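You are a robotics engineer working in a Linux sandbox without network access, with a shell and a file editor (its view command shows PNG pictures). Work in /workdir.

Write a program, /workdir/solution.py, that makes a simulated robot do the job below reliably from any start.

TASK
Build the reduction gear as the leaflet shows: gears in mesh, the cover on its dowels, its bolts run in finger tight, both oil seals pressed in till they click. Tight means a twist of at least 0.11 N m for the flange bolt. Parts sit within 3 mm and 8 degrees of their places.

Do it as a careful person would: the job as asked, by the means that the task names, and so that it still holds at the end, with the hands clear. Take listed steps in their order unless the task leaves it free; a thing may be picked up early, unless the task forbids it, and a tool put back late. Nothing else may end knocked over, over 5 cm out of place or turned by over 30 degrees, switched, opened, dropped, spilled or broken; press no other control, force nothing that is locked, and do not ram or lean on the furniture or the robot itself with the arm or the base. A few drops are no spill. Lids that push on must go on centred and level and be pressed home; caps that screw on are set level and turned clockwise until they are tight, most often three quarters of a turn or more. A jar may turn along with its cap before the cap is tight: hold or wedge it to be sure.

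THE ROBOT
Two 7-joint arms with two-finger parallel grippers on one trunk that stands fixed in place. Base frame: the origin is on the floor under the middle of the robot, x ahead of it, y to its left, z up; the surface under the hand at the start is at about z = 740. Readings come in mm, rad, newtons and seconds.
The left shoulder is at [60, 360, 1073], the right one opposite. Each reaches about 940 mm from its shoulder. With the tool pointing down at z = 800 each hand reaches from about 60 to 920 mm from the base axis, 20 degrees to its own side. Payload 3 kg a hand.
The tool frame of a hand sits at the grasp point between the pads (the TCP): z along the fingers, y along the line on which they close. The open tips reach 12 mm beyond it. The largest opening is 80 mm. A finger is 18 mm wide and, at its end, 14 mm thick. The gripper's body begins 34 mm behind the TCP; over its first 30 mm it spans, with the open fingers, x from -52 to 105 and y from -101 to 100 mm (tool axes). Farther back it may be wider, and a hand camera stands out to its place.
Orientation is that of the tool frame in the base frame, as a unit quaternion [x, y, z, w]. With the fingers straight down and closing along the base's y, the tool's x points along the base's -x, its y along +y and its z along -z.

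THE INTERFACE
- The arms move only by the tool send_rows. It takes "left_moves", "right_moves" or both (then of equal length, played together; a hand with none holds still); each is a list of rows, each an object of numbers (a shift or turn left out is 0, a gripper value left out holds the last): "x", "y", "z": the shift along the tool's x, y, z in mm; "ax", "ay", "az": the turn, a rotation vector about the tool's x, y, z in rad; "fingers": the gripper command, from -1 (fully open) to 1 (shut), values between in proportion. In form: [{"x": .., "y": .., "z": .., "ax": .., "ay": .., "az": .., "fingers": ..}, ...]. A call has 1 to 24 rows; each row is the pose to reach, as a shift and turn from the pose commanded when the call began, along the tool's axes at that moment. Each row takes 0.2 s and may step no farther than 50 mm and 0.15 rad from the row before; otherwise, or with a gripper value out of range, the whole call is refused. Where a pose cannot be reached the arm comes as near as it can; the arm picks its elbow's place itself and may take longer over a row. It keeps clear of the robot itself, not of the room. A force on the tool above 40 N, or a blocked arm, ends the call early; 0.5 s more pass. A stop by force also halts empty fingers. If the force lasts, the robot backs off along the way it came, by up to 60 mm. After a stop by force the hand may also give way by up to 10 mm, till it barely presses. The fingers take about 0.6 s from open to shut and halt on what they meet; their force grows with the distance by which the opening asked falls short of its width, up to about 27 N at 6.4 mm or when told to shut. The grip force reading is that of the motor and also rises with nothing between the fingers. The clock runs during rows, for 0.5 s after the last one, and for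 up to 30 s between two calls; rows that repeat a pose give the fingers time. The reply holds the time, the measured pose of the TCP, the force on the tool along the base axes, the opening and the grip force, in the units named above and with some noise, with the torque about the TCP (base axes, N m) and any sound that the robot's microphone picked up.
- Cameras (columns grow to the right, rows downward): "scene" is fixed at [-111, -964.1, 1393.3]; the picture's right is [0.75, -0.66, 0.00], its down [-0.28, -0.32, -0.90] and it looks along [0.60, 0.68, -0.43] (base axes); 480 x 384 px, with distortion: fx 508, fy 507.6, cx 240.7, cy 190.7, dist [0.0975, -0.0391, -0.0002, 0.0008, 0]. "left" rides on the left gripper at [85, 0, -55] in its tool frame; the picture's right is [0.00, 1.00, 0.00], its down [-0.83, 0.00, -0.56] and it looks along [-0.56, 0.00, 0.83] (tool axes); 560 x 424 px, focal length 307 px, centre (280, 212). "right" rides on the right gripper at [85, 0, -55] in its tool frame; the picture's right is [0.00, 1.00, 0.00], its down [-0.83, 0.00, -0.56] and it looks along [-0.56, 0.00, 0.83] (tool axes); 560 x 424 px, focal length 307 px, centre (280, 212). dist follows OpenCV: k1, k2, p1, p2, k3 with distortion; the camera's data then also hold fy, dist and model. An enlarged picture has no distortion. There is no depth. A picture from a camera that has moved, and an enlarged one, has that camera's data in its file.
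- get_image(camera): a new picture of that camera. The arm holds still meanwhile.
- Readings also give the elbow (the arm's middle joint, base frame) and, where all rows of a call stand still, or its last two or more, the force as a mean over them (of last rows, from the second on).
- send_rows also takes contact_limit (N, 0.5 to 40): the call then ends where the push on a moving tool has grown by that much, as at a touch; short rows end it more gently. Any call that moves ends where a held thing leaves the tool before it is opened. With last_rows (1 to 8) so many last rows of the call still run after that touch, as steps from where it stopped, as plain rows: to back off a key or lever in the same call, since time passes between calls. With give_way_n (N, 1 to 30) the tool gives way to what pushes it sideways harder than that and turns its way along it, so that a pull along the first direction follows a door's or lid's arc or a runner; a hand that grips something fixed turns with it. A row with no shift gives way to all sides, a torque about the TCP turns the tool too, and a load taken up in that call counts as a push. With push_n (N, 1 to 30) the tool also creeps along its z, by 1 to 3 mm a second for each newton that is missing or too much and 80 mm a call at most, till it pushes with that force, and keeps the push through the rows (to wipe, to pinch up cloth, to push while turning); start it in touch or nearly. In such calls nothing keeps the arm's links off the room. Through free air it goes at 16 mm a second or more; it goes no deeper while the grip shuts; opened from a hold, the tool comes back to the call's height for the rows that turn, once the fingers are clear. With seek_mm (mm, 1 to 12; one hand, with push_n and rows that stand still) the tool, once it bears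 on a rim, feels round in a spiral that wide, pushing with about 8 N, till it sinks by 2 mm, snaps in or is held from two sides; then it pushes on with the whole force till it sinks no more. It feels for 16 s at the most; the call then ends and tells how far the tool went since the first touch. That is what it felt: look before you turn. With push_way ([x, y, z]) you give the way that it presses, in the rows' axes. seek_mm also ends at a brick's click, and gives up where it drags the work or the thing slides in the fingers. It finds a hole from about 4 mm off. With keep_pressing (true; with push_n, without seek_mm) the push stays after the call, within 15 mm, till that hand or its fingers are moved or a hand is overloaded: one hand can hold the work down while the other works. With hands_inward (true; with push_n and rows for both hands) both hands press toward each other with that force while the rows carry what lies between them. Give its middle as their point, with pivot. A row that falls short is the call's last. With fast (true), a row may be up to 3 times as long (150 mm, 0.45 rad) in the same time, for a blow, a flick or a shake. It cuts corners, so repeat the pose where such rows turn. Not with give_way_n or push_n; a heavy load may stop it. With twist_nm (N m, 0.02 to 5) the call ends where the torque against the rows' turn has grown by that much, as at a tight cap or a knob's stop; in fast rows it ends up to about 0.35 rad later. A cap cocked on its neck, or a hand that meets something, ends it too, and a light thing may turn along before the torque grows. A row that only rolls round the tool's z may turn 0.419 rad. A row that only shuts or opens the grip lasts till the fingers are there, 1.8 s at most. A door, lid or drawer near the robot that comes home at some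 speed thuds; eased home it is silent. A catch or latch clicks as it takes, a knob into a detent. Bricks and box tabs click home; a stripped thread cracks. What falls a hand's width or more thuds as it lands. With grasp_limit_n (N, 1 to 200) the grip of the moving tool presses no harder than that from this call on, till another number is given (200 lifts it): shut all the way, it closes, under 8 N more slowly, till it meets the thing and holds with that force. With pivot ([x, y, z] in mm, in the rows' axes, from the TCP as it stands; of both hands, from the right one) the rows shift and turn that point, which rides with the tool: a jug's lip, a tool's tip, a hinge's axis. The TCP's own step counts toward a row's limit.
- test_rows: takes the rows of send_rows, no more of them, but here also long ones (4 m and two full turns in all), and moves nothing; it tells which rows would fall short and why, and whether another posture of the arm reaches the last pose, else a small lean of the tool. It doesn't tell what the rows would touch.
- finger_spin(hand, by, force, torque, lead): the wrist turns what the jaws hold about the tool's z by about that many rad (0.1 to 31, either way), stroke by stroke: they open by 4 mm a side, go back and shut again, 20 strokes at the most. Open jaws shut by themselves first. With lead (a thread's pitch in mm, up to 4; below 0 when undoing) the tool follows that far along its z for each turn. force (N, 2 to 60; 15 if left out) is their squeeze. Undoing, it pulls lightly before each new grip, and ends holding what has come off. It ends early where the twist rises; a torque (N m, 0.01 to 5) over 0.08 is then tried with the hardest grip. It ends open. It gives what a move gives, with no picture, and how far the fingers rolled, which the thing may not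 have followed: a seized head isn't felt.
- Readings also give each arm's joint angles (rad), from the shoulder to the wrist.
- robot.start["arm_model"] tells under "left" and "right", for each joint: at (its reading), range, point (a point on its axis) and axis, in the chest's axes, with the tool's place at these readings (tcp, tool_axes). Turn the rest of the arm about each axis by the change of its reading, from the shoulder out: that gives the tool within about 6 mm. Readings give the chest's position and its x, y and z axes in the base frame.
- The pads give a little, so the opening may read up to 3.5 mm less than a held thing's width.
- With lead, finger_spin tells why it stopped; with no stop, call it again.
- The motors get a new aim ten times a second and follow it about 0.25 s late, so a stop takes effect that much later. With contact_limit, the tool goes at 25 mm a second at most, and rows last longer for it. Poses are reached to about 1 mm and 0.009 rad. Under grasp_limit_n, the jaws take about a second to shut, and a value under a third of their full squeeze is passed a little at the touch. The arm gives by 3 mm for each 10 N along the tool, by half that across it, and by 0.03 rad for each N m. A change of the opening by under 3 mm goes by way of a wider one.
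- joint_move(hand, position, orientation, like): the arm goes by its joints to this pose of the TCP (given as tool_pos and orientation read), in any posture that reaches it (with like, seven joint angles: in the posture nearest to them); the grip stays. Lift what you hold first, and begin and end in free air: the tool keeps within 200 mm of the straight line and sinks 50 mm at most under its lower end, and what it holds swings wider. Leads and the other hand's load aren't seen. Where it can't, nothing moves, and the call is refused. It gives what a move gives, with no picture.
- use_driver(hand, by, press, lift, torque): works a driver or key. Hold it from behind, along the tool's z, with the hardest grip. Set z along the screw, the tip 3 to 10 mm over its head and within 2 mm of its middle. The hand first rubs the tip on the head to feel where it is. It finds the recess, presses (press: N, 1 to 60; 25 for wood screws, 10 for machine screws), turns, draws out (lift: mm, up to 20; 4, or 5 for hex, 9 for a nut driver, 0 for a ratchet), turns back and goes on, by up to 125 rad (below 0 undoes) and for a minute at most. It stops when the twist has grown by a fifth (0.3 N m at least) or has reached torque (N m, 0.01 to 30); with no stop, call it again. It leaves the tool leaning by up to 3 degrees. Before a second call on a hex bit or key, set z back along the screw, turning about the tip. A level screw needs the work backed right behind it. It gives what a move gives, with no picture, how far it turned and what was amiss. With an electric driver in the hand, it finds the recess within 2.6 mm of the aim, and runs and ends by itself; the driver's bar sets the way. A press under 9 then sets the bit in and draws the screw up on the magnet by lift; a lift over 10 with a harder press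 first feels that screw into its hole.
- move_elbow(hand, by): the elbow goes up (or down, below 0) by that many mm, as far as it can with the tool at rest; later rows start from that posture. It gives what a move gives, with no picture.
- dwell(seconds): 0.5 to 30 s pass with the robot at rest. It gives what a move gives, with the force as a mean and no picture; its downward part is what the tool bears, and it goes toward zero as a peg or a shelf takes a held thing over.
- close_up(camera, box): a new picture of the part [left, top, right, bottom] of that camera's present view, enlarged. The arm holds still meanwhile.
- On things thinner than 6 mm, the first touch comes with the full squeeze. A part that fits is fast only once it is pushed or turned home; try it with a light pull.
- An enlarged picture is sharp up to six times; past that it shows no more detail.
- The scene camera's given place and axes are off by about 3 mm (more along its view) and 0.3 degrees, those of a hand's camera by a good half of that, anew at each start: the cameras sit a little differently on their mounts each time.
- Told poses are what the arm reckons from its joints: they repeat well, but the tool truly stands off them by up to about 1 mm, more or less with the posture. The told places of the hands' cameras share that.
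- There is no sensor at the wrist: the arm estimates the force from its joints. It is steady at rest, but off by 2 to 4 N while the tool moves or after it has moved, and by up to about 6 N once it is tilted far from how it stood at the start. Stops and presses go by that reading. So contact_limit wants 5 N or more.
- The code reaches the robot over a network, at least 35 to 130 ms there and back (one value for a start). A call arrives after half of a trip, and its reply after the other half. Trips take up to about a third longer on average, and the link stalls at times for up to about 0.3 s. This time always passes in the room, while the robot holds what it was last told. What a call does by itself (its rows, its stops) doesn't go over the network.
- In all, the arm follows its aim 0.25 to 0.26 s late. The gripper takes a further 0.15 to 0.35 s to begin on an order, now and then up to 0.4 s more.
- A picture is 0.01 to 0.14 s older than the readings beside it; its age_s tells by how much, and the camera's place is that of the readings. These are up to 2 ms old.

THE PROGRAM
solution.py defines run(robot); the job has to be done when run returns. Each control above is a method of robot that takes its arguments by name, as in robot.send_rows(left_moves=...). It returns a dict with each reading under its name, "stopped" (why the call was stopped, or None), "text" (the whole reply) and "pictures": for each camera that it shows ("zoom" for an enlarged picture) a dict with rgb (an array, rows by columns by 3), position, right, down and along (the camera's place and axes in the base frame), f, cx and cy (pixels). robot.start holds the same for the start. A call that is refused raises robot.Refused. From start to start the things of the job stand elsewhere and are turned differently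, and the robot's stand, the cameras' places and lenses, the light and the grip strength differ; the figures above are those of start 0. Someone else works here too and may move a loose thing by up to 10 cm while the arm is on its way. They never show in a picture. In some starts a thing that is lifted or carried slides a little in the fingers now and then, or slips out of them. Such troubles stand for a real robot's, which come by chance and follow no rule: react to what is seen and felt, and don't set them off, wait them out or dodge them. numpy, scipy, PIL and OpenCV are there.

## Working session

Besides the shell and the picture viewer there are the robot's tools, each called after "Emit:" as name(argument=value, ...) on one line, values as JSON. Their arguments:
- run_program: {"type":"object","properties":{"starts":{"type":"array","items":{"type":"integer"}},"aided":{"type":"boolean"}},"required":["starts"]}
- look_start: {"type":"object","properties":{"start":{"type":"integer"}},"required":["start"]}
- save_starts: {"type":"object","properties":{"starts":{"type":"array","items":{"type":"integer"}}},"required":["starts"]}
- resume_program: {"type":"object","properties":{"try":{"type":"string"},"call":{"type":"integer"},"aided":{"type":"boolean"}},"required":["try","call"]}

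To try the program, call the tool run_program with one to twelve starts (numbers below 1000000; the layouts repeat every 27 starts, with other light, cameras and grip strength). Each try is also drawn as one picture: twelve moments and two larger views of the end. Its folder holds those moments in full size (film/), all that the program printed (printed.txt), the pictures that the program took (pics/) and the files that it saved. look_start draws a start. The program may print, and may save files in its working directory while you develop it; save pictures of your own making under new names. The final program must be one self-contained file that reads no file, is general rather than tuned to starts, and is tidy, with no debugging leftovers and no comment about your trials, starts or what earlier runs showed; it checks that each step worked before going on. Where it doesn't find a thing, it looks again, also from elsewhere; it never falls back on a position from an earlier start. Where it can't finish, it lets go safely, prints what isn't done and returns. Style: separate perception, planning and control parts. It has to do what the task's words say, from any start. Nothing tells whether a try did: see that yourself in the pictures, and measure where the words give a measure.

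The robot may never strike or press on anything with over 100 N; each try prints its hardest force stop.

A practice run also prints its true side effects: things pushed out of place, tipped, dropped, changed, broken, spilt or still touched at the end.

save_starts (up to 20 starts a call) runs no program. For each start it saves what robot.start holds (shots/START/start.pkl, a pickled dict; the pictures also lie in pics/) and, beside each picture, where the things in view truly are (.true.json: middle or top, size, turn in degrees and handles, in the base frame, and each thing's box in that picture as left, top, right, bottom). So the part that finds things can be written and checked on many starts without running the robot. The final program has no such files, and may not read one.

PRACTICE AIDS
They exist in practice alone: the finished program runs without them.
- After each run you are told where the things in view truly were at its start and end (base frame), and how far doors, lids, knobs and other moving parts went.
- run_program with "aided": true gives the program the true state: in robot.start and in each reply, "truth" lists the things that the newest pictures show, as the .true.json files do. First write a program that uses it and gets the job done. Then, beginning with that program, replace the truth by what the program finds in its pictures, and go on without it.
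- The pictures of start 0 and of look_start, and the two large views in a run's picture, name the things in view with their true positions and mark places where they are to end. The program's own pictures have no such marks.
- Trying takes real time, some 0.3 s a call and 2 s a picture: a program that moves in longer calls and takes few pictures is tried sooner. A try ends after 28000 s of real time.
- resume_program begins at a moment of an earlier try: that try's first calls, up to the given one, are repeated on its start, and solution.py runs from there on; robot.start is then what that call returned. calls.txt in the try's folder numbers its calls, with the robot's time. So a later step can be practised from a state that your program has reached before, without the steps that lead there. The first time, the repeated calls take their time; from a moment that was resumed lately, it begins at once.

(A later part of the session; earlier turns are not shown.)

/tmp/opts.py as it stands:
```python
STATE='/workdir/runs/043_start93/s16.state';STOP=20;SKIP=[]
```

```bash
cd /workdir; ls; cat dev/go.sh; cat dev/build.sh; cat dev/hook.py; cat dev/x_full.py; diff -r src src_045
```

```text
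dev
pics
runs
shots
solution.py
src
src_027
src_028
src_033
src_034
src_035
src_037
src_039
src_040
src_045
start0
#!/bin/bash
# go.sh STATE STOP [experiment]
cd /workdir; if [ "$1" = "-" ]; then S=None; else S="'/workdir/runs/$1.state'"; fi
echo "STATE=$S;STOP=$2;SKIP=[$SKIP]" > /tmp/opts.py; dev/build.sh /tmp/opts.py dev/x_full.py ${@:3}
#!/bin/bash
# build.sh [experiment.py]
cd /workdir
if [ -z "$1" ]; then cat src/[a-y]_*.py > solution.py; else cat src/[a-y]_*.py dev/hook.py "$@" > solution.py; fi
python -c "import ast;ast.parse(open('solution.py').read())" && wc -l solution.py


# ---------------- development hook (not part of the final program) ----------------
import sys, pickle, os, time, traceback, io
from PIL import Image
np.set_printoptions(precision=2, suppress=True, linewidth=170)
class DEV: n = 0; t = 0; pic = 0; base = np.eye(4); last_rows = 0; tests = False; verbose = True
class Spy:
    def __init__(s, robot):
        s._r = robot; s.Refused = robot.Refused; s.start = robot.start; DEV.t = robot.start['time_s']
    def __getattr__(s, name):
        f = getattr(s._r, name)
        def call(**kw):
            rep = f(**kw); DEV.n += 1; DEV.t = rep.get('time_s', DEV.t)
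            if name == 'send_rows': DEV.last_rows = DEV.n
            extra = [l for l in rep['text'].split('\n') if l and not l.startswith(('left_', 'right_', 'chest', 'time_s')) and 'joints allow' not in l]
            if name not in ('close_up', 'get_image') and (rep.get('stopped') or extra) and (name != 'test_rows' or DEV.tests):
                
                msg = ' | '.join(extra).replace('; the commanded pose now lies on the row\'s line, as far along as the tool got', '').replace('the force on the tool changed by as much as was asked', 'touch')
                if not (name == 'send_rows' and msg.endswith('touch') and len(extra) == 1): print(f'    [{DEV.n} {name} t={DEV.t}]', msg[:500])
            return rep
        return call
def keep(view, name):
    pickle.dump({k: v for k, v in dict(view.__dict__, _slopes={}, _maps={}).items() if k not in ('tones', 'free_pixels')}, open(name + '.pkl', 'wb'))
def rel(frame):
    f = inverse(DEV.base) @ frame
    return f'{f[:3,3]} yaw {yaw_of(f):.1f} tilt {np.degrees(f[:2,2])}'
def draw(view, shape, frame, others, name):
    im = np.clip(255 * (view.rgb / 255.) ** .8, 0, 255).astype(np.uint8)
    P, D = visible_edges(view, shape, frame, others)
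    if len(P):
        o = apply(frame, P); u = view.project(o); off, su = view.nearest_edges(u, view.normals(o, D @ frame[:3, :3].T), 2)
        for p, s in zip(u, su * np.exp(-(off / 2) ** 2)): cv2.circle(im, tuple(int(a) for a in np.round(p * 16)), 12, (0, 255, 0) if s > .4 else (255, 0, 0), -1, cv2.LINE_AA, 4)
    Image.fromarray(im).save(name + '.jpg', quality=88)
_depth = [0]
def _logged(f, kind):
    def g(views, shape, *a, **k):
        _depth[0] += 1
        try: fit = f(views, shape, *a, **k)
        finally: _depth[0] -= 1
        if _depth[0] == 0 and shape is not BASE or (_depth[0] == 0 and DEV.base[2, 3]):
            view = views if kind in ('held', 'standing', 'seated', 'bolt') else views[-1]
            frame = view.tool @ fit.frame if kind == 'held' else fit.frame
            others = k.get('others', next((x for x in a if isinstance(x, list) and x and isinstance(x[0], tuple)), ()))
            name = f'v{DEV.n:04d}_{DEV.pic}'; DEV.pic += 1
            draw(view, shape, frame, others, name); keep(view, name)
            if kind == 'stray': keep(views[0], name + 'a'); draw(views[0], shape, frame, (), name + 'a'); print('     middle', apply(frame, shape.middle), 'axis', frame[:3, 2])
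            if kind == 'held':
                d = view.tool @ a[0]; az = view.tool[:3, 1]; A = np.array([np.cross(az, UP), az, UP]); p = UP * a[1]
                print(f'  {name} held {shape.name} {fit.score:.2f} moved {A @ (apply(frame, p) - apply(d, p))} turned {np.degrees(A @ turn_of(frame[:3,:3] @ d[:3,:3].T))} gap {view.gap}')
            else: print(f'  {name} {kind} {shape.name} {fit.score:.2f} {rel(frame)}')
        return fit
    return g
refine, best_fit, fit_standing, fit_held = _logged(refine, 'refine'), _logged(best_fit, 'best'), _logged(fit_standing, 'standing'), _logged(fit_held, 'held')
fit_seated, fit_stray = _logged(fit_seated, 'seated'), _logged(fit_stray, 'stray')
_fb = _logged(lambda view, shape, frame, heights, others, f=fit_bolt: f(view, frame, heights, others), 'bolt')
fit_bolt = lambda view, frame, heights, others: _fb(view, BOLT, frame, heights, others)
def _quiet(f):
    def g(*a, **k):
        _depth[0] += 1
        try: return f(*a, **k)
        finally: _depth[0] -= 1
    return g
match_flats = _quiet(match_flats)
_gf = _quiet(Bench.guess_falls)
def _guess(self, hand, views, shape):
    for k, v in enumerate(views): keep(v, f'search{DEV.n:04d}_{k}')
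    save_state(self, f'search{DEV.n:04d}')
    t = time.time(); r = _gf(self, hand, views, shape)
    print(f'  search{DEV.n:04d} {hand.side} guesses', len(r), round(time.time() - t), 's', ' | '.join(f'{f.middle.round(0)}' for f in r[:6]))
    return r
Bench.guess_falls = _guess
_sh = Bench.shove
def _shove(self, hand, move):
    print(f'  SHOVE {hand.side} {move.part.kind.name} strain {move.strain:.1f} by {move.target[:3,3] - move.part.foot} from {move.pick[:3,3]}'); _sh(self, hand, move)
Bench.shove = _shove
_ps = plan_step
def plan_step(things, loose, parts, *a):
    t = time.time(); r = _ps(things, loose, parts, *a)
    if r is None or time.time() - t > 8: print('  plan_step', 'NONE' if r is None else '', round(time.time() - t), 's')
    return r
_move, _gap, _read = Hand.move, Hand.set_gap, Hand.read
def _r(self, reply, *a, **k):
    self.reply = reply; self.force = np.array(reply[self.side + '_ft_force']); return _read(self, reply, *a, **k)
def _m(self, *goals, **k):
    r = _move(self, *goals, **k)
    e = self.tool[:3, 3] - goals[-1][:3, 3]
    if DEV.verbose and 'contact_limit' not in k and (r or np.linalg.norm(e) > 4):
        print(f'  {DEV.n} move {self.side} z {self.tool[2,3]-DEV.base[2,3]:.1f} err {e} F {self.force} gap {self.gap} j {np.array(self.joints)}', {a: b for a, b in k.items() if a not in ('step', 'rest', 'gap')})
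    if k.get('rest') == 0 and self.gap > 12.5: print(f'  {DEV.n} stroke gap {self.gap} T {self.reply[self.side+"_torque"]}')
    return r
def _g(self, gap, *a, **k):
    _gap(self, gap, *a, **k)
    if DEV.verbose and a != (BOLT_GRIP_N,): print(f'  {DEV.n} gap {gap} -> {self.gap} gf {self.reply[self.side+"_gripper_force"]} F {self.force}')
_lower, _push = Hand.lower, Hand.push_down
def _l(self, goal, *a, **k):
    r = _lower(self, goal, *a, **k)
    if DEV.verbose: print(f'  {DEV.n} lower err {self.tool[:3,3]-goal[:3,3]} F {self.force}' + (f' j {np.array(self.joints)} bend {wrist_bend(self.tool, self.sign):.0f}' if not 0 < lean_of(self.tool) < 30 or self.joints[5] < 0.1 else ''))
    return r
def _pd(self, f, *a):
    p = self.place.copy(); _push(self, f, *a); print(f'  {DEV.n} push went {self.place - p} z {self.place[2] - self.base[2,3]:.1f} F {self.force}')
Hand.move, Hand.set_gap, Hand.lower, Hand.read, Hand.push_down = _m, _g, _l, _r, _pd
KINDS = {k.name: k for k in list(globals().values()) if isinstance(k, (Shape, Furniture))}
class Pk(pickle.Pickler):
    def persistent_id(s, o): return o.name if isinstance(o, (Shape, Furniture)) else None
class Unpk(pickle.Unpickler):
    def persistent_load(s, name): return KINDS[name]
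def save_state(job, name):
    things = job.things
    mem = {s: [({k: v for k, v in dict(m.view.__dict__, _slopes={}, _maps={}).items() if k not in ('tones', 'free_pixels')}, [dict(t.__dict__) for t in m.things]) for m in ms] for s, ms in job.memories.items()}
    st = dict(n=DEV.n, things=[dict(t.__dict__) for t in things], fitted={k: things.index(t) for k, t in job.fitted.items() if t in things}, base=job.base,
              hands={s: (h.correction, h.base) for s, h in job.hands.items()}, mem=mem)
    with open(name + '.state', 'wb') as f: Pk(f).dump(st)
def dump(job, name):
    job.hands[LEFT].robot.dwell(seconds=0.5); save_state(job, name)
    print('STATE', name, 'call', DEV.n, 't', DEV.t, 'wall', round(time.time() - T0))
def restore(job, path):
    st = Unpk(open(path, 'rb')).load(); DEV.n = st['n']
    job.things = [Thing(**t) for t in st['things']]; job.fitted = {k: job.things[i] for k, i in st['fitted'].items()}
    job.base = DEV.base = st['base']; job.sounds += ['snap'] * sum('seal' in k for k in job.fitted)
    for s, h in job.hands.items(): h.correction, h.base = st['hands'][s]
    for s, ms in st.get('mem', {}).items():
        job.memories[s] = []
        for d, feet in ms:
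            v = View.__new__(View); v.__dict__ = d; m = Memory(v, [Thing(**t) for t in feet]); job.memories[s].append(m)
def begin(robot):
    global T0; T0 = time.time()
    sys.stdout = open('log.txt', 'w', buffering=1)
    return Spy(robot)
_pick = Bench.pick
def _p(self, hand, move):
    DEV.base = hand.base
    pl = move.target @ inverse(move.part.frame) @ move.pick
    print(f'  plan {hand.side} {move.part.kind.name} strain {move.strain:.1f} lean {move.grip.lean} pick {azimuth_of(move.pick, hand.sign):.0f} place {azimuth_of(pl, hand.sign):.0f}', f'DETOUR to {move.target[:3,3]}' if move.detour else '')
    return _pick(self, hand, move)
Bench.pick = _p
def joints(h): return np.array(h.reply[h.side + '_joint angles'])

_sw = Hand.swing_to
def _s(self, goal):
    a = joints(self); _sw(self, goal); print('  straighten', a, joints(self))
Hand.swing_to = _s
_run, _survey, _mount = run, Bench.survey, Job.mount
def _sv(job):
    if STATE: return restore(job, STATE)
    _survey(job); DEV.base = job.base
    for h in job.hands.values(): print(h.side, h.correction[:3, 3], turn_of(h.correction[:3, :3]) * 1000, h.base[:3, 3], round(yaw_of(h.base), 2))
    print('; '.join(f'{t.kind.name} {t.foot[0]:.0f},{t.foot[1]:.0f},{yaw_of(t.frame):.0f}' for t in job.things))
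    dump(job, 's00')
def _mt(job, seat):
    i = SEATS.index(seat)
    if seat.name in job.fitted or i in SKIP or i >= STOP: return
    print('==', seat.name); _mount(job, seat); dump(job, f's{i+1:02d}')
Bench.survey, Job.mount = _sv, _mt
def run(robot):
    robot = begin(robot)
    try: _run(robot)
    except Exception: traceback.print_exc(file=sys.stdout)
    print('END call', DEV.n, 't', DEV.t, 'wall', round(time.time() - T0))
diff -r src/c_parts.py src_045/c_parts.py
24,25d23
< HUB = Shape("hub of the gear", [Lathe([(0, 12), (10.7, 12, 0), (10.7, 15), (0, 15)])])
< HUB_HEIGHT = 3.0
diff -r src/e_survey.py src_045/e_survey.py
230,235d229
< def is_upturned(views, shape, frame):
<     """A gear's teeth look the same from both sides, so one that shows no hub lies on it."""
<     belief = Belief(frame, (0.4,) * 3, (0.3,) * 3)
<     return shape is GEAR and not lies(frame) and refine(views, HUB, frame, belief, reaches=(3, 2)).score < 0.4
< 
< 
diff -r src/f_plan.py src_045/f_plan.py
95,96c95,96
<     stand where it was laid out: it may rest on anything, at any tilt. An upturned gear has the frame
<     of an upright one with the same teeth. misses holds the poses of the tool in which it could not be taken."""
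---
>     stand where it was laid out: it may rest on anything, at any tilt. misses holds the poses of
>     the tool in which it could not be taken."""
101d100
<     upturned: bool = False
350c349
<         if best.strain < picks[0][0] + 50 and serves(others, Thing(part.kind, stop, upturned=part.upturned)):
---
>         if best.strain < picks[0][0] + 50 and serves(others, Thing(part.kind, stop)):
355,378d353
< def turnover_tools(gear, pick):
<     """For an upturned gear that is picked at that pose, the poses of the tool that stand it on its
<     rim, take it anew and lower, and tip it nearly onto its foot."""
<     half = face_height(GEAR) / 2
<     core, regrip = apply(gear.frame, half * UP), shifted(pick, -5 * UP)
< 
<     def tipped(tool, angle, slant):
<         rise = GEAR.radius * np.sin(np.radians(slant)) + half * np.cos(np.radians(slant))
<         return shifted(turned(tool, turn(-np.radians(angle) * pick[:3, 1]), core), (TABLE + rise - core[2]) * UP)
< 
<     return tipped(pick, 90, 90), tipped(regrip, 0, 90), tipped(regrip, 80, 10)
< 
< 
< def plan_turnover(things, gear, grip, signs, limit):
<     """A way to turn an upturned gear over where it lies, or None."""
<     if tilt_of(gear.frame) > 3 or gear.foot[2] > TABLE + 2 * HUB_HEIGHT:
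<         return None
<     here, around = Scene(things), Scene(without(things, gear))
<     moves = [Move(max(strain, *(around.strain(tool, grip.opening, sign) for tool in turnover_tools(gear, pick))),
<                   gear, sign, grip, pick, gear.frame)
<              for sign in signs for strain, _, _, pick in ways_to_pick(here, [gear], grip, sign, limit)]
<     return min((move for move in moves if move.strain < limit), key=lambda move: move.strain, default=None)
< 
< 
513d487
< TURNING_GRIP = replace(GRIPS[GEAR][0], lean=55, height=1, ahead=7, spare=16)
583,584d556
<         if parts[0].upturned:
<             return plan_turnover(things, parts[0], TURNING_GRIP, signs, min(limit or 22, 40))
diff -r src/h_job.py src_045/h_job.py
224,225c224
<         part.upturned = is_upturned(views, shape, fit.frame)
<         frame = settle(views, shape, fit.frame, floor + HUB_HEIGHT * part.upturned)
---
>         frame = settle(views, shape, fit.frame, floor)
325c324
<         self.things.append(Thing(shape, shape.resting(place, frame), stray=shape.slim or shape is GEAR))
---
>         self.things.append(Thing(shape, shape.resting(place, frame), stray=shape.slim))
328,336d326
<     def turn_over(self, hand, move):
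<         """Stands an upturned gear on its rim, takes it anew and lays it on its foot."""
<         on_rim, regrip, on_foot = turnover_tools(move.part, move.pick)
<         self.pick(hand, move)
<         hand.load.held = hand.load.held @ pose(face_height(GEAR) * UP, turn((np.pi, 0, 0)))
<         self.set_down(hand, on_rim)
<         self.pick(hand, replace(move, part=self.things[-1], pick=regrip))
<         self.set_down(hand, on_foot)
< 
559,560d548
<         if part.upturned and not move.detour:
<             return self.turn_over(hand, move)
Only in src_045: solution_clean.txt
```

```bash
cd /workdir; cat src/h_job.py
```

```text
# ======================================================================================
# The job
# ======================================================================================

HOVER = 25.0
SOFT_GRIP_N, BOLT_GRIP_N = 8.0, 25.0
PRESS_N, DRAG_N = 10.0, 7.0
BOLT_GAP = 19.0
SEATED_WITHIN = 2.8
SEARCH_OFFSETS = (0, -60, 60)
MOVES_A_PART = 14
# The left hand's views, mirrored for the right: of the table (x, y, lean), and of the base
# (azimuth, lean, distance, how far to the left of its middle).
TABLE_VIEWS = ((630, 370, 27), (850, 370, 42), (850, 110, 42), (630, 110, 27))
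BASE_VIEWS = ((-40, 34, 190, 0), (0, 30, 240, -85), (0, 15, 240, 85), (45, 15, 195, 0), (110, 5, 200, 25))


class Memory:
    """A view, and the known things as they were when it was taken."""

    def __init__(self, view, things):
        self.view, self.things = view, [replace(thing) for thing in things]

    def excused(self, things, view):
        """The things that are bound to show as changes in a later view."""
        def missing(thing, others):
            return not any(other.kind is thing.kind and apart(other.foot, thing.foot) < 6 for other in others)

        new = [thing for thing in things if missing(thing, self.things)]
        aside = apart(view.eye, self.view.eye) > 10
        built_on = [mount for mount in things
                    if mount.kind is MOUNT and any(apart(part.foot, mount.foot) < 85 for part in new)]
        return (new + built_on + [thing for thing in things if aside and isinstance(thing.kind, Shape)]
                + [thing for thing in self.things if thing.rack and missing(thing, things)])


class Bench:
    """The two hands, and what they know of the things on the table."""

    def __init__(self, robot):
        self.sounds = []
        self.hands = {sign: Hand(robot, sign, self.sounds) for sign in (LEFT, RIGHT)}
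        self.things, self.fitted, self.memories = [], {}, {}
        self.base, self.active = None, None

    def loose(self, *shapes):
        return [thing for thing in self.things if thing.kind in shapes and thing not in self.fitted.values()]

    def lacks(self, shape):
        return sum(thing.kind is shape for thing in self.things) < NEEDED[shape]

    def knows(self, part):
        return any(thing.kind is part.kind and apart(thing.middle, part.middle) < 0.8 * part.kind.radius
                   for thing in self.things)

    # ---- getting about

    def travel(self, hand, goal, gap=None):
        """Goes over everything to the goal, or to where the hand is just clear above it."""
        if hand.winding > 1:
            self.straighten(hand)
        stopped = self.follow_route(hand, goal, gap)
        if stopped == OUT_OF_REACH:
            self.straighten(hand)
            stopped = self.follow_route(hand, goal, gap)
        if stopped:
            raise Trouble(f"the {hand.side} hand was stopped on its way")

    def follow_route(self, hand, goal, gap):
        """The loose cover is tall and may have been moved, so near it the hand comes down by feel."""
        scene, points = Scene(self.things), hand_points(round(max(hand.gap, gap or 0)))
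        if hand.load is not None:
            points = np.vstack([points, hand.load.points])
        goal = scene.raised(goal, points if gap is None else hand_points(round(gap)), 8)
        goal = within_reach(goal, hand.sign, FULL_REACH)
        wary = any(apart(cover.foot, end) < 290 for cover in self.loose(COVER) for end in (hand.place, goal[:3, 3])
                   if end[2] < TABLE + 95)
        far = hand.load is None and apart(hand.place, goal[:3, 3]) > 90
        way = scene.route(hand.tool, goal, points, hand.sign, TABLE + (105 if far else 85 if wary else 25))
        step = 45 if hand.load is None else 30
        if wary and goal[2, 3] < TABLE + 95:
            return hand.move(*way[:-1], gap=gap, step=step) or hand.move(goal, contact_limit=10)
        return hand.move(*way, gap=gap, step=step)

    def straighten(self, hand):
        """Unwinds the arm, whose joints creep against each other as it goes to and fro."""
        hang = 0 if hand.load is None else hand.load.shape.height
        hand.nudge(max(TABLE + 190 + hang - hand.place[2], 0) * UP)
        hand.swing_to(shifted(resting_pose(hand.sign), hang * UP))

    def park(self, hand):
        if apart(hand.place, resting_pose(hand.sign)[:3, 3]) > 20 or hand.place[2] < TABLE + 150:
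            self.travel(hand, resting_pose(hand.sign))

    def call_on(self, sign):
        """The hand of that side, in a plain posture and with the other one out of its way."""
        self.park(self.hands[-sign])
        self.active = self.hands[sign]
        if self.active.winding > 0.65:
            self.straighten(self.active)
        return self.active

    def face(self, hand, point, distance, swivel):
        """Brings the camera to that distance from the point, with a lean that suits the arm."""
        azimuth = bearing_from_shoulder(point, hand.sign) + swivel * hand.sign
        lean = np.clip((apart(point, SHOULDER * (1, hand.sign, 1)) - 520) / 8, 8, 36) * np.cos(np.radians(swivel))
        self.travel(hand, within_reach(aimed_at(point, distance, azimuth, lean), hand.sign), OPEN)

    # ---- looking round

    def sweep(self, hand, aside=0):
        """Views that cover the hand's side of the table, from places shifted by aside."""
        views = []
        for x, y, lean in TABLE_VIEWS:
            point = np.array([x - 0.4 * aside, (y + aside) * hand.sign, TABLE])
            self.travel(hand, aimed_at(point, 305, 0, lean), OPEN)
            views.append(hand.look())
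        return views

    def overview(self, hand, aside=0):
        """A view of the base and what lies round it."""
        self.face(hand, hand.base[:3, 3], 250, abs(aside) + aside / 3)
        return hand.look()

    def calibrate(self, hand, aside):
        """Sweeps the hand's side of the table and finds the base. Returns the views, or None."""
        views, close = self.sweep(hand, aside), []
        base = find_base(views)
        if base is None:
            return None
        for azimuth, lean, distance, y in BASE_VIEWS:
            middle = base[:3, 3] + (0, (y + 0.3 * aside) * hand.sign, 0)
            self.travel(hand, within_reach(aimed_at(middle, distance, azimuth * hand.sign, lean), hand.sign))
            close.append(hand.look(box_points(BASE, base, 8)))
        found = calibrate(close, base)
        if found is None:
            return None
        hand.correction, hand.base = found
        for view in views:
            view.camera = view.told @ hand.correction
        return views + [self.overview(hand)]

    def survey(self):
        """Finds the base, the leaflet and all the parts."""
        seen = {}
        for hand in self.hands.values():
            hand.move(pose((540, 330 * hand.sign, TABLE + 270), attitude(90 * hand.sign, 10)))
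        for sign in self.hands:
            hand = self.call_on(sign)
            seen[sign] = self.calibrate(hand, 0) or self.calibrate(hand, -50)
            if seen[sign] is None:
                raise Trouble(f"the {hand.side} camera does not make out the base")
        views = seen[LEFT] + seen[RIGHT]
        self.base = upright(np.mean([hand.base[:3, 3] for hand in self.hands.values()], axis=0), yaw_of(hand.base))
        self.things = [Thing(MOUNT, self.base), Thing(FIXTURE, self.base @ pose((0, -5, -BASE_HEIGHT)))]
        leaflet = find_leaflet(views, self.base)
        if leaflet is None:
            leaflet = find_leaflet(self.sweep(self.call_on(LEFT), -50), self.base)
        if leaflet is not None:
            self.things.append(Thing(LEAFLET, leaflet))
        self.take_stock(views, stray=False)
        self.memories = {sign: [Memory(view, self.things) for view in own] for sign, own in seen.items()}
        for shape in NEEDED:
            while self.lacks(shape):
                self.search(shape, RIGHT)

    def note_racks(self, views):
        """Notes a new rack as filled with its parts; those in a known one go along if it has been moved."""
        for rack, frame in find_racks(views).items():
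            known = next((thing for thing in self.things if thing.kind is rack), None)
            shows_whole = any(view.covers(frame[:3, 3], rack.blocks[0].half[1]) for view in views)
            if known is None:
                parts = [Thing(shape, frame @ pose((0, y, RACK_FLOOR)), rack) for shape, y in rack.slots]
                self.things.append(Thing(rack, frame))
                self.things += [part for part in parts if self.lacks(part.kind) and not self.knows(part)]
            elif shows_whole and apart(known.foot, frame[:3, 3]) > 8:
                change = frame @ inverse(known.frame)
                for thing in self.things:
                    if rack in (thing.kind, thing.rack):
                        thing.frame = change @ thing.frame

    def take_stock(self, views, stray=True):
        """Brings the places of the racks, and of the parts that stand on the table, up to date."""
        self.note_racks(views)
        found = [Thing(shape, fit.frame, stray=stray) for shape in RINGS for fit in spot(views, shape)]
        cover = None if "cover" in self.fitted else find_cover(views)
        if cover is not None:
            found.append(Thing(COVER, cover, stray=stray))
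        for part in self.loose(*RINGS, COVER):
            still_there = any(other.kind is part.kind and apart(other.foot, part.foot) < 5 for other in found)
            on_table = part.foot[2] < TABLE + 3
            in_plain_sight = on_table and any(view.covers(part.foot, part.kind.radius + 8) for view in views)
            if not still_there and (in_plain_sight or (part.kind is COVER and cover is not None)):
                self.things.remove(part)
        self.things += [part for part in found if not self.knows(part)]

    def credit(self, part):
        """A measure of how well the part could rest in a pose: touching something, and sunk into
        nothing, unless it stands in a rack or in one of its seats."""
        scene = Scene(without(self.things, part))
        holes = [apply(self.base, (*seat.at, 0)) for seat in SEATS if seat.shape is part.kind]
        holes += [apply(rack.frame, (0, y, 0))
                  for rack in self.things if rack.kind in RACKS for _, y in rack.kind.slots]

        def measure(frame):
            gap = scene.clearance(apply(frame, part.kind.skin), 8, 0)
            in_a_hole = tilt_of(frame) < 15 and any(apart(frame[:3, 3], hole) < 6 for hole in holes)
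            if part.kind is COVER and lies(frame):
                return 0.0
            return 1 - 0.5 * ramp(gap if in_a_hole else abs(gap), 4, 8)

        return measure

    def examine(self, hand, part):
        """Looks at a stray part from two sides and corrects its pose; returns whether it is there."""
        shape, views = part.kind, []
        for swivel in (0, 75):
            self.face(hand, part.middle, 140 + shape.size, swivel)
            views.append(hand.look(part.middle + corners_of(-np.ones(3), np.ones(3)) * (shape.size + 14)))
        fit = fit_stray(views, shape, part.frame, self.credit(part))
        floor = Scene(without(self.things, part)).tops([apply(fit.frame, shape.middle)])[0, 2]
        part.upturned = is_upturned(views, shape, fit.frame)
        frame = settle(views, shape, fit.frame, floor + HUB_HEIGHT * part.upturned)
        part.frame = match_flats(views[0], shape, frame) if shape is GEAR and not lies(frame) else frame
        return fit.score > 0.38 + 0.03 * len(part.misses)

    def guess_falls(self, hand, views, shape):
        """Where the views suggest that a part has fallen, the likeliest first."""
        grid = np.stack(np.meshgrid(np.arange(535, 1000, 2.0), np.arange(-600, 600, 2.0), 0), axis=-1).reshape(-1, 3)
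        behind = Scene([thing for thing in self.things if thing.kind is LEAFLET]).tops(grid)[:, 2] > TABLE + 20
        places, fits = Scene(self.things).tops(grid[~behind]) + min(shape.radius, shape.height / 2) * UP, []
        for view, memory in zip(views, self.memories[hand.sign]):
            fits += find_fallen(view, memory.view, Scene(memory.excused(self.things, view)).corners, shape, places)
        return [Thing(shape, fit.frame, stray=True) for fit in sorted(fits, key=lambda fit: -fit.score)]

    def search(self, shape, first):
        """Looks over the table anew, from ever other places till no part of that shape is lacking."""
        for aside, sign in product(SEARCH_OFFSETS, (first, -first)):
            hand = self.call_on(sign)
            views = self.sweep(hand, aside) + [self.overview(hand, aside)]
            self.take_stock(views)
            strays = [part for part in self.loose(shape) if part.stray and sign * part.foot[1] > -100]
            self.things = [thing for thing in self.things if thing not in strays]
            tried = []
            for part in strays + self.guess_falls(hand, views, shape):
                untried = len(tried) < len(strays) + 4 and all(apart(part.middle, place) > 15 for place in tried)
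                if untried and self.lacks(shape) and not self.knows(part):
                    tried.append(part.middle)
                    if self.examine(hand, part) and not self.knows(part):
                        self.things.append(part)
            if not self.lacks(shape):
                return
        raise Trouble(f"a {shape.name} is nowhere to be seen")

    # ---- taking and leaving

    def inspect(self, hand, move):
        """Has a close look at the part, and corrects its pose."""
        part, rotation = move.part, move.pick[:3, :3]
        if part.stray:
            if not self.examine(hand, part):
                self.things.remove(part)
                raise Trouble(f"the {part.kind.name} is gone")
            return
        eye = part.foot + (part.kind.height + 120 + 2 * max(part.kind.radius - 30, 0)) * UP
        self.travel(hand, pose(eye - rotation @ CAMERA_MOUNT[:3, 3], rotation), OPEN)
        view = hand.look(box_points(part.kind, part.frame, 9))
        fit = fit_standing(view, part.kind, part.frame)
        if fit.score < 0.45:
            part.stray = True
            raise Trouble(f"the {part.kind.name} is not where it was")
        part.frame = match_flats(view, part.kind, levelled(fit.frame))

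    def pick(self, hand, move):
        """Comes down by feel, grips the part, checks its width and lifts it."""
        part, grip, tool = move.part, move.grip, move.pick
        if lies(part.frame):
            way_out = UP * (part.kind.radius + 8)
        else:
            way_out = part.frame[:3, 2] * (part.kind.height - grip.height + 3)
        self.travel(hand, shifted(tool, way_out), grip.opening)
        part.misses.append(tool)
        if not (hand.reaches(shifted(tool, 4 * unit(way_out)), 1.5, 8) and hand.reaches(tool, 1.8, 8)):
            raise Trouble(f"the fingers met something beside the {part.kind.name}")
        held = inverse(hand.tool) @ part.frame
        hand.set_gap(0, SOFT_GRIP_N if part.kind is SEAL else FULL_GRIP_N)
< truncated lines 289-334 >
...pick=regrip))
        self.set_down(hand, on_foot)

    def put_aside(self, hand):
        """Leaves the held part at the nearest place on the table that has room for the hand."""
        load, scene = hand.load, Scene(self.things)
        stops = free_stops(self.things, Thing(load.shape, hand.tool @ load.held), (0, 30, -30))
        tools = (scene.raised(stop @ inverse(load.held), hand_points(round(load.grip.loose)), 2) for stop in stops)
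        tool = next((tool for tool in tools if scene.strain(tool, load.grip.loose, hand.sign) < 60), None)
        if tool is not None:
            self.set_down(hand, tool)

    def free_hand(self, hand):
        """Gets the hand empty and clear of things."""
        for _ in range(3):
            if hand.load is None:
                hand.set_gap(min(max(hand.gap, 12) + 8, OPEN))
                hand.nudge(40 * UP, step=15)
                return
            with suppress(Trouble):
                self.put_aside(hand)
        raise Trouble(f"the {hand.side} hand finds no room to put its part down")


class Job(Bench):
    """Fits the parts, one seat after the other."""

    def __init__(self, robot):
        super().__init__(robot)
        self.done = []

    def fitted_for(self, hand):
        """The fitted parts by name, each with its pose as that hand would see it."""
        return {name: (part.kind, hand.base @ inverse(self.base) @ part.frame) for name, part in self.fitted.items()}

    def plan(self, seat, parts, signs=(LEFT, RIGHT)):
        in_the_open = [thing for thing in self.loose(*NEEDED) if thing.rack is None]
        return plan_step(self.things, in_the_open, parts, apply(self.base, (*seat.at, seat.release)),
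                         seat_yaws(seat, self.base, self.fitted), signs)

    # ---- putting a part in

    def find_entry(self, hand, seat):
        """Looks at the seat; returns where the part's foot is to enter it."""
        fitted, nominal = self.fitted_for(hand), apply(hand.base, (*seat.at, seat.entry))
        shape, frame = fitted.pop(seat.guide, (BASE, hand.base))
        mouth = apply(inverse(frame), nominal)
        if shape in (BASE, COVER):
            pivot = np.array([*mouth[:2], min(mouth[2], shape.height)])
            view = hand.look(apply(frame, pivot + ring_edge((0, 0), 48, 0)[::20, :3]))
            belief = Belief(frame, (1, 1, 0.6), (0.05, 0.05, 0.1), pivot)
        else:
            view = hand.look(box_points(shape, frame, 4))
            belief = Belief(frame, (0.7, 0.7, 0.6), (0.5, 0.5, 5 if shape.period else 0.01))
        fit = refine([view], shape, frame, belief, [(hand.load.shape, hand.tool @ hand.load.held), *fitted.values()])
        return apply(fit.frame, mouth) if fit.score > 0.3 else nominal

    def yaw_near(self, seat, yaw):
        """The yaw near the given one at which the part's flats and teeth fit."""
        choices = seat_yaws(seat, self.base, self.fitted)
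        if choices is None:
            return yaw
        yaws, costs = choices
        return yaws[np.argmin(costs + (wrap(yaws - yaw) / 2) ** 2)]

    def lower_in(self, hand, seat, entry):
        """Lowers the part from the pose entry to where it is let go. Where it sticks at the entry
        it is tried a little aside, and where teeth or flats stick, a little turned."""
        depth = seat.entry - seat.release - hand.load.grip.early
        goal = shifted(entry, -depth * UP) @ inverse(hand.load.held)
        high = hand.lower(goal, (depth + 12, depth + 6, depth + 1.5, 0))
        if high > 1.2:
            high = hand.lower(goal)
        at_entry = high > depth - 3
        trials = [shifted(goal, 1.3 * level(angle)) for angle in (0, 180, 60, 240, 120, 300) if at_entry]
        if seat.shape is GEAR or seat.mate:
            twists = [turned(goal, about_z(twist), entry[:3, 3]) for twist in (2.5, -2.5, 5, -5, 8, -8, 12, -12)]
            trials = twists + trials if depth < 15 else trials + twists
        for trial in trials:
            if high < 1.2:
                break
            hand.nudge(2.5 * UP)
            hand.move(shifted(trial, (high + 2.5) * UP))
            high = hand.lower(trial)
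        return high < 1.2

    def insert(self, hand, seat, move):
        """Brings the held part into its seat and lets go; returns the pose that it should have there."""
        load = hand.load
        hover = upright(apply(hand.base, (*seat.at, seat.entry + HOVER)), yaw_of(move.target))
        self.travel(hand, hover @ inverse(load.held))
        spin = load.shape.period / 2 if move.part.stray and load.shape.slim else 6
        for _ in range(3):
            view = hand.look(box_points(load.shape, hand.tool @ load.held, 5))
            load.held = fit_held(view, load.shape, load.held, load.grip.height + 5, spin).frame
            entry = upright(self.find_entry(hand, seat), self.yaw_near(seat, yaw_of(hand.tool @ load.held)))
            if self.lower_in(hand, seat, entry):
                home = upright(entry[:3, 3] + (seat.home - seat.entry) * UP, yaw_of(hand.tool @ load.held))
                self.let_go(hand, seat.entry - seat.release - load.grip.early)
                return home
            hand.move(shifted(entry, HOVER * UP) @ inverse(load.held), step=10)
        raise Trouble(f"the {load.shape.name} does not go in")

    # ---- making sure that it is home

    def look_at_seat(self, hand, seat, home):
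        """The pose of the part in its seat, or None if it shows there from no side."""
        others = [(SLAB, hand.base), *self.fitted_for(hand).values()]
        heights = np.arange(-3, min(seat.entry - seat.home, 20) + 3, 1.0)
        swivels = [None] * (lean_of(hand.tool) > 0 and apart(hand.place, home[:3, 3]) < 30) + [10, 70]
        for swivel in swivels:
            if swivel is not None:
                self.face(hand, apply(home, UP * seat.shape.height), 130 + seat.shape.radius, swivel)
            fit = fit_seated(hand.look(box_points(seat.shape, home, 4)), seat.shape, home, heights, others)
            if fit.score > 0.42 and fit.frame[2, 3] > home[2, 3] - SEATED_WITHIN:
                return fit.frame
        return None

    def press(self, seat, swivel=0):
        """Presses the part down with the fingertips, astride a shaft that comes through it."""
        shape = seat.shape
        gap = {SEAL: 16, BEARING: 16, GEAR: 24, SLEEVE: 14}.get(shape, 4)
        top = face_height(shape)
        tips = [fingertips(lean, top, gap) for lean in (8, 16, 24, 32)]
        foot = apply(self.base, (*seat.at, seat.home))
        others = [thing for thing in self.things if thing.kind in (MOUNT, COVER) or apart(thing.foot, foot) > 2]
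        stance = plan_stance(others, [foot], tips, gap, (0, swivel))
        if stance is not None:
            sign, grip, azimuth = stance
            hand = self.call_on(sign)
            tool = grip.tool(pose(apply(hand.base, (*seat.at, seat.home))), azimuth + swivel)
            self.travel(hand, shifted(tool, 30 * UP), gap)
            hand.lower(tool, (seat.entry - seat.home - top + 3, 3) if shape is SEAL else (3,))
            hand.push_down(PRESS_N)
            hand.move(shifted(tool, 30 * UP), step=10)

    def note_fitted(self, seat, yaw):
        self.fitted[seat.name] = Thing(seat.shape, upright(apply(self.base, (*seat.at, seat.home)), yaw))
        self.things.append(self.fitted[seat.name])

    def confirm(self, hand, seat, home):
        """Sees that the part sits in its seat, and presses it down if it stayed high."""
        frame = self.look_at_seat(hand, seat, home)
        if frame is not None and frame[2, 3] > home[2, 3] + SEATED_WITHIN:
            self.press(seat)
            frame = self.look_at_seat(self.call_on(hand.sign), seat, home)
        if frame is None:
            raise Trouble(f"the {seat.shape.name} is not in its seat")
        if frame[2, 3] > home[2, 3] + SEATED_WITHIN:
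            self.things.append(Thing(seat.shape, frame, stray=True))
            raise Trouble(f"the {seat.shape.name} stays too high")
        self.note_fitted(seat, yaw_of(frame))

    def seals_home(self):
        """A seal snaps as it goes home, and pops if it comes out again."""
        return self.sounds.count("snap") - self.sounds.count("pop")

    def click_in(self, seat):
        """Presses the seal till it is heard to snap home."""
        seals = [other for other in SEATS[:SEATS.index(seat) + 1] if other.shape is SEAL]
        for swivel in (0, 60, -60, 90):
            for seal in seals[::-1] if swivel else [seat]:
                self.press(seal, swivel)
                if self.seals_home() >= len(seals):
                    return self.note_fitted(seat, 0)
        raise Trouble("the seal does not click")

    # ---- running a bolt in

    def find_head(self, hand, seat):
        """The pose of the bolt in its hole."""
        frame = hand.base @ pose((*seat.at, 0))
        view = hand.look(apply(frame, corners_of((-13, -13, 54), (13, 13, 74))))
        fit = fit_bolt(view, frame, range(-8, 3), [self.fitted_for(hand)["cover"]])
        return fit.frame if fit.score > 0.3 else None

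    def run_in(self, seat):
        """Turns the bolt about its own axis, a sixth of a turn to a grip. It is tight when its head
        is down and a last turn, with the hardest grip square on its flats, forces the fingers apart."""
        bolt = self.fitted[seat.name]
        feet = [apply(self.base, (*seat.at, height)) for height in (seat.home, BOLT_TIGHT)]
        stance = plan_stance(without(self.things, bolt), feet, GRIPS[BOLT], BOLT_GAP, span(35, 5))
        if stance is None:
            raise Trouble("no arm has room to turn the bolt")
        sign, grip, middle = stance
        hand, resisted = self.call_on(sign), False
        down = hand.base[2, 3] + BOLT_TIGHT

        def resists(foot, start, end):
            foot[2] = max(foot[2] - (start - end) / 360 * BOLT_PITCH, down)
            return bool(hand.move(grip.tool(pose(foot), end), rest=0)) or hand.gap > grip.width - 0.25

        for attempt in range(7):
            self.travel(hand, grip.tool(hand.base @ pose((*seat.at, 22)), middle + 10 * (attempt % 2)), BOLT_GAP)
            frame = self.find_head(hand, seat)
            if frame is None:
                continue
            foot, last = frame[:3, 3].copy(), resisted and frame[2, 3] < down + 2
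            start = middle + min(10 + wrap(yaw_of(frame) + grip.phase - middle - 10, 60), 35)
            hand.lower(grip.tool(pose(foot), start), (12, 4, 0))
            for _ in range(1 if last else 36):
                hand.set_gap(0, FULL_GRIP_N if last else BOLT_GRIP_N)
                half = max(start - 24, middle - 35) if last else max(start - 30, middle - 30)
                resisted = resists(foot, start, half) or (not last and resists(foot, half, middle - 30))
                if resisted or last:
                    break
                start = middle + 30
                hand.move(hand.aim, grip.tool(pose(foot), start), gap=BOLT_GAP)
            hand.move(hand.aim, shifted(hand.aim, 22 * UP), gap=BOLT_GAP, step=10)
            if last and resisted:
                bolt.frame = pose(feet[1])
                return
        raise Trouble("the bolt does not get tight")

    # ---- the steps

    def advance(self, hand, seat, move):
        """Carries out the move, as planned anew once the part has been looked at."""
        part = move.part
        self.inspect(hand, move)
        move = self.plan(seat, [part] if part.kind is seat.shape else self.loose(seat.shape), [hand.sign])
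        if move is None or move.part is not part:
            return
        if move.grip is None:
            return self.shove(hand, move)
        if part.upturned and not move.detour:
            return self.turn_over(hand, move)
        self.pick(hand, move)
        if move.detour:
            self.set_down(hand, move.target @ inverse(hand.load.held))
        else:
            self.secure(hand, seat, self.insert(hand, seat, move))

    def secure(self, hand, seat, home):
        if seat.shape is SEAL:
            self.click_in(seat)
        else:
            self.confirm(hand, seat, home)

    def recover(self, hand, seat, part):
        """After a trouble with the part: it may have fallen into its seat, back to where it was, or anywhere."""
        home = hand.base @ pose((*seat.at, seat.home))
        over_seat = apart(hand.place, home[:3, 3]) < 40
        self.free_hand(hand)
        if over_seat and self.lacks(seat.shape) and self.look_at_seat(hand, seat, home) is not None:
            with suppress(Trouble):
                return self.secure(hand, seat, home)
        if self.lacks(part.kind):
            self.things.append(replace(part, stray=True))
        self.search(part.kind, hand.sign)

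    def fit(self, seat):
        """Gets a part into the seat. One that strayed is used first, as it may be in the way."""
        for _ in range(MOVES_A_PART):
            if self.lacks(seat.shape):
                self.search(seat.shape, LEFT)
            parts = self.loose(seat.shape)
            strays = [part for part in parts if part.stray]
            in_place = [part for part in parts if not part.stray]
            move = (strays and self.plan(seat, strays[:1])) or self.plan(seat, in_place or parts[-1:])
            if move is None:
                raise Trouble(f"no arm can bring the {seat.shape.name} to its place")
            hand = self.call_on(move.sign)
            try:
                self.advance(hand, seat, move)
            except Trouble as trouble:
                print(f"{seat.name}: {trouble}")
                self.recover(hand, seat, move.part)
            if seat.name in self.fitted:
                return
        raise Trouble(f"the {seat.shape.name} could not be fitted")

    def mount(self, seat):
        """One step of the leaflet. The view at its end serves to tell later what has fallen near the base."""
        self.fit(seat)
        if seat.shape is BOLT:
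            self.run_in(seat)
        self.done.append(seat.name)
        self.memories[self.active.sign][-1] = Memory(self.overview(self.active), self.things)

    def withdraw(self):
        """Leaves both hands empty and clear of the work."""
        for hand in sorted(self.hands.values(), key=lambda hand: hand.place[2]):
            try:
                if hand.load is not None or hand.place[2] < TABLE + 110:
                    self.free_hand(hand)
                self.park(hand)
            except Trouble as trouble:
                print(f"while withdrawing: {trouble}")


def run(robot):
    """Builds the gear, and prints what is left undone."""
    job = Job(robot)
    try:
        job.survey()
        for seat in SEATS:
            job.mount(seat)
    except Trouble as trouble:
        print(f"Stopped: {trouble}.")
    job.withdraw()
    undone = [seat.name for seat in SEATS if seat.name not in job.done]
    print(f"Not done: {', '.join(undone)}." if undone else "The gear is built.")
```

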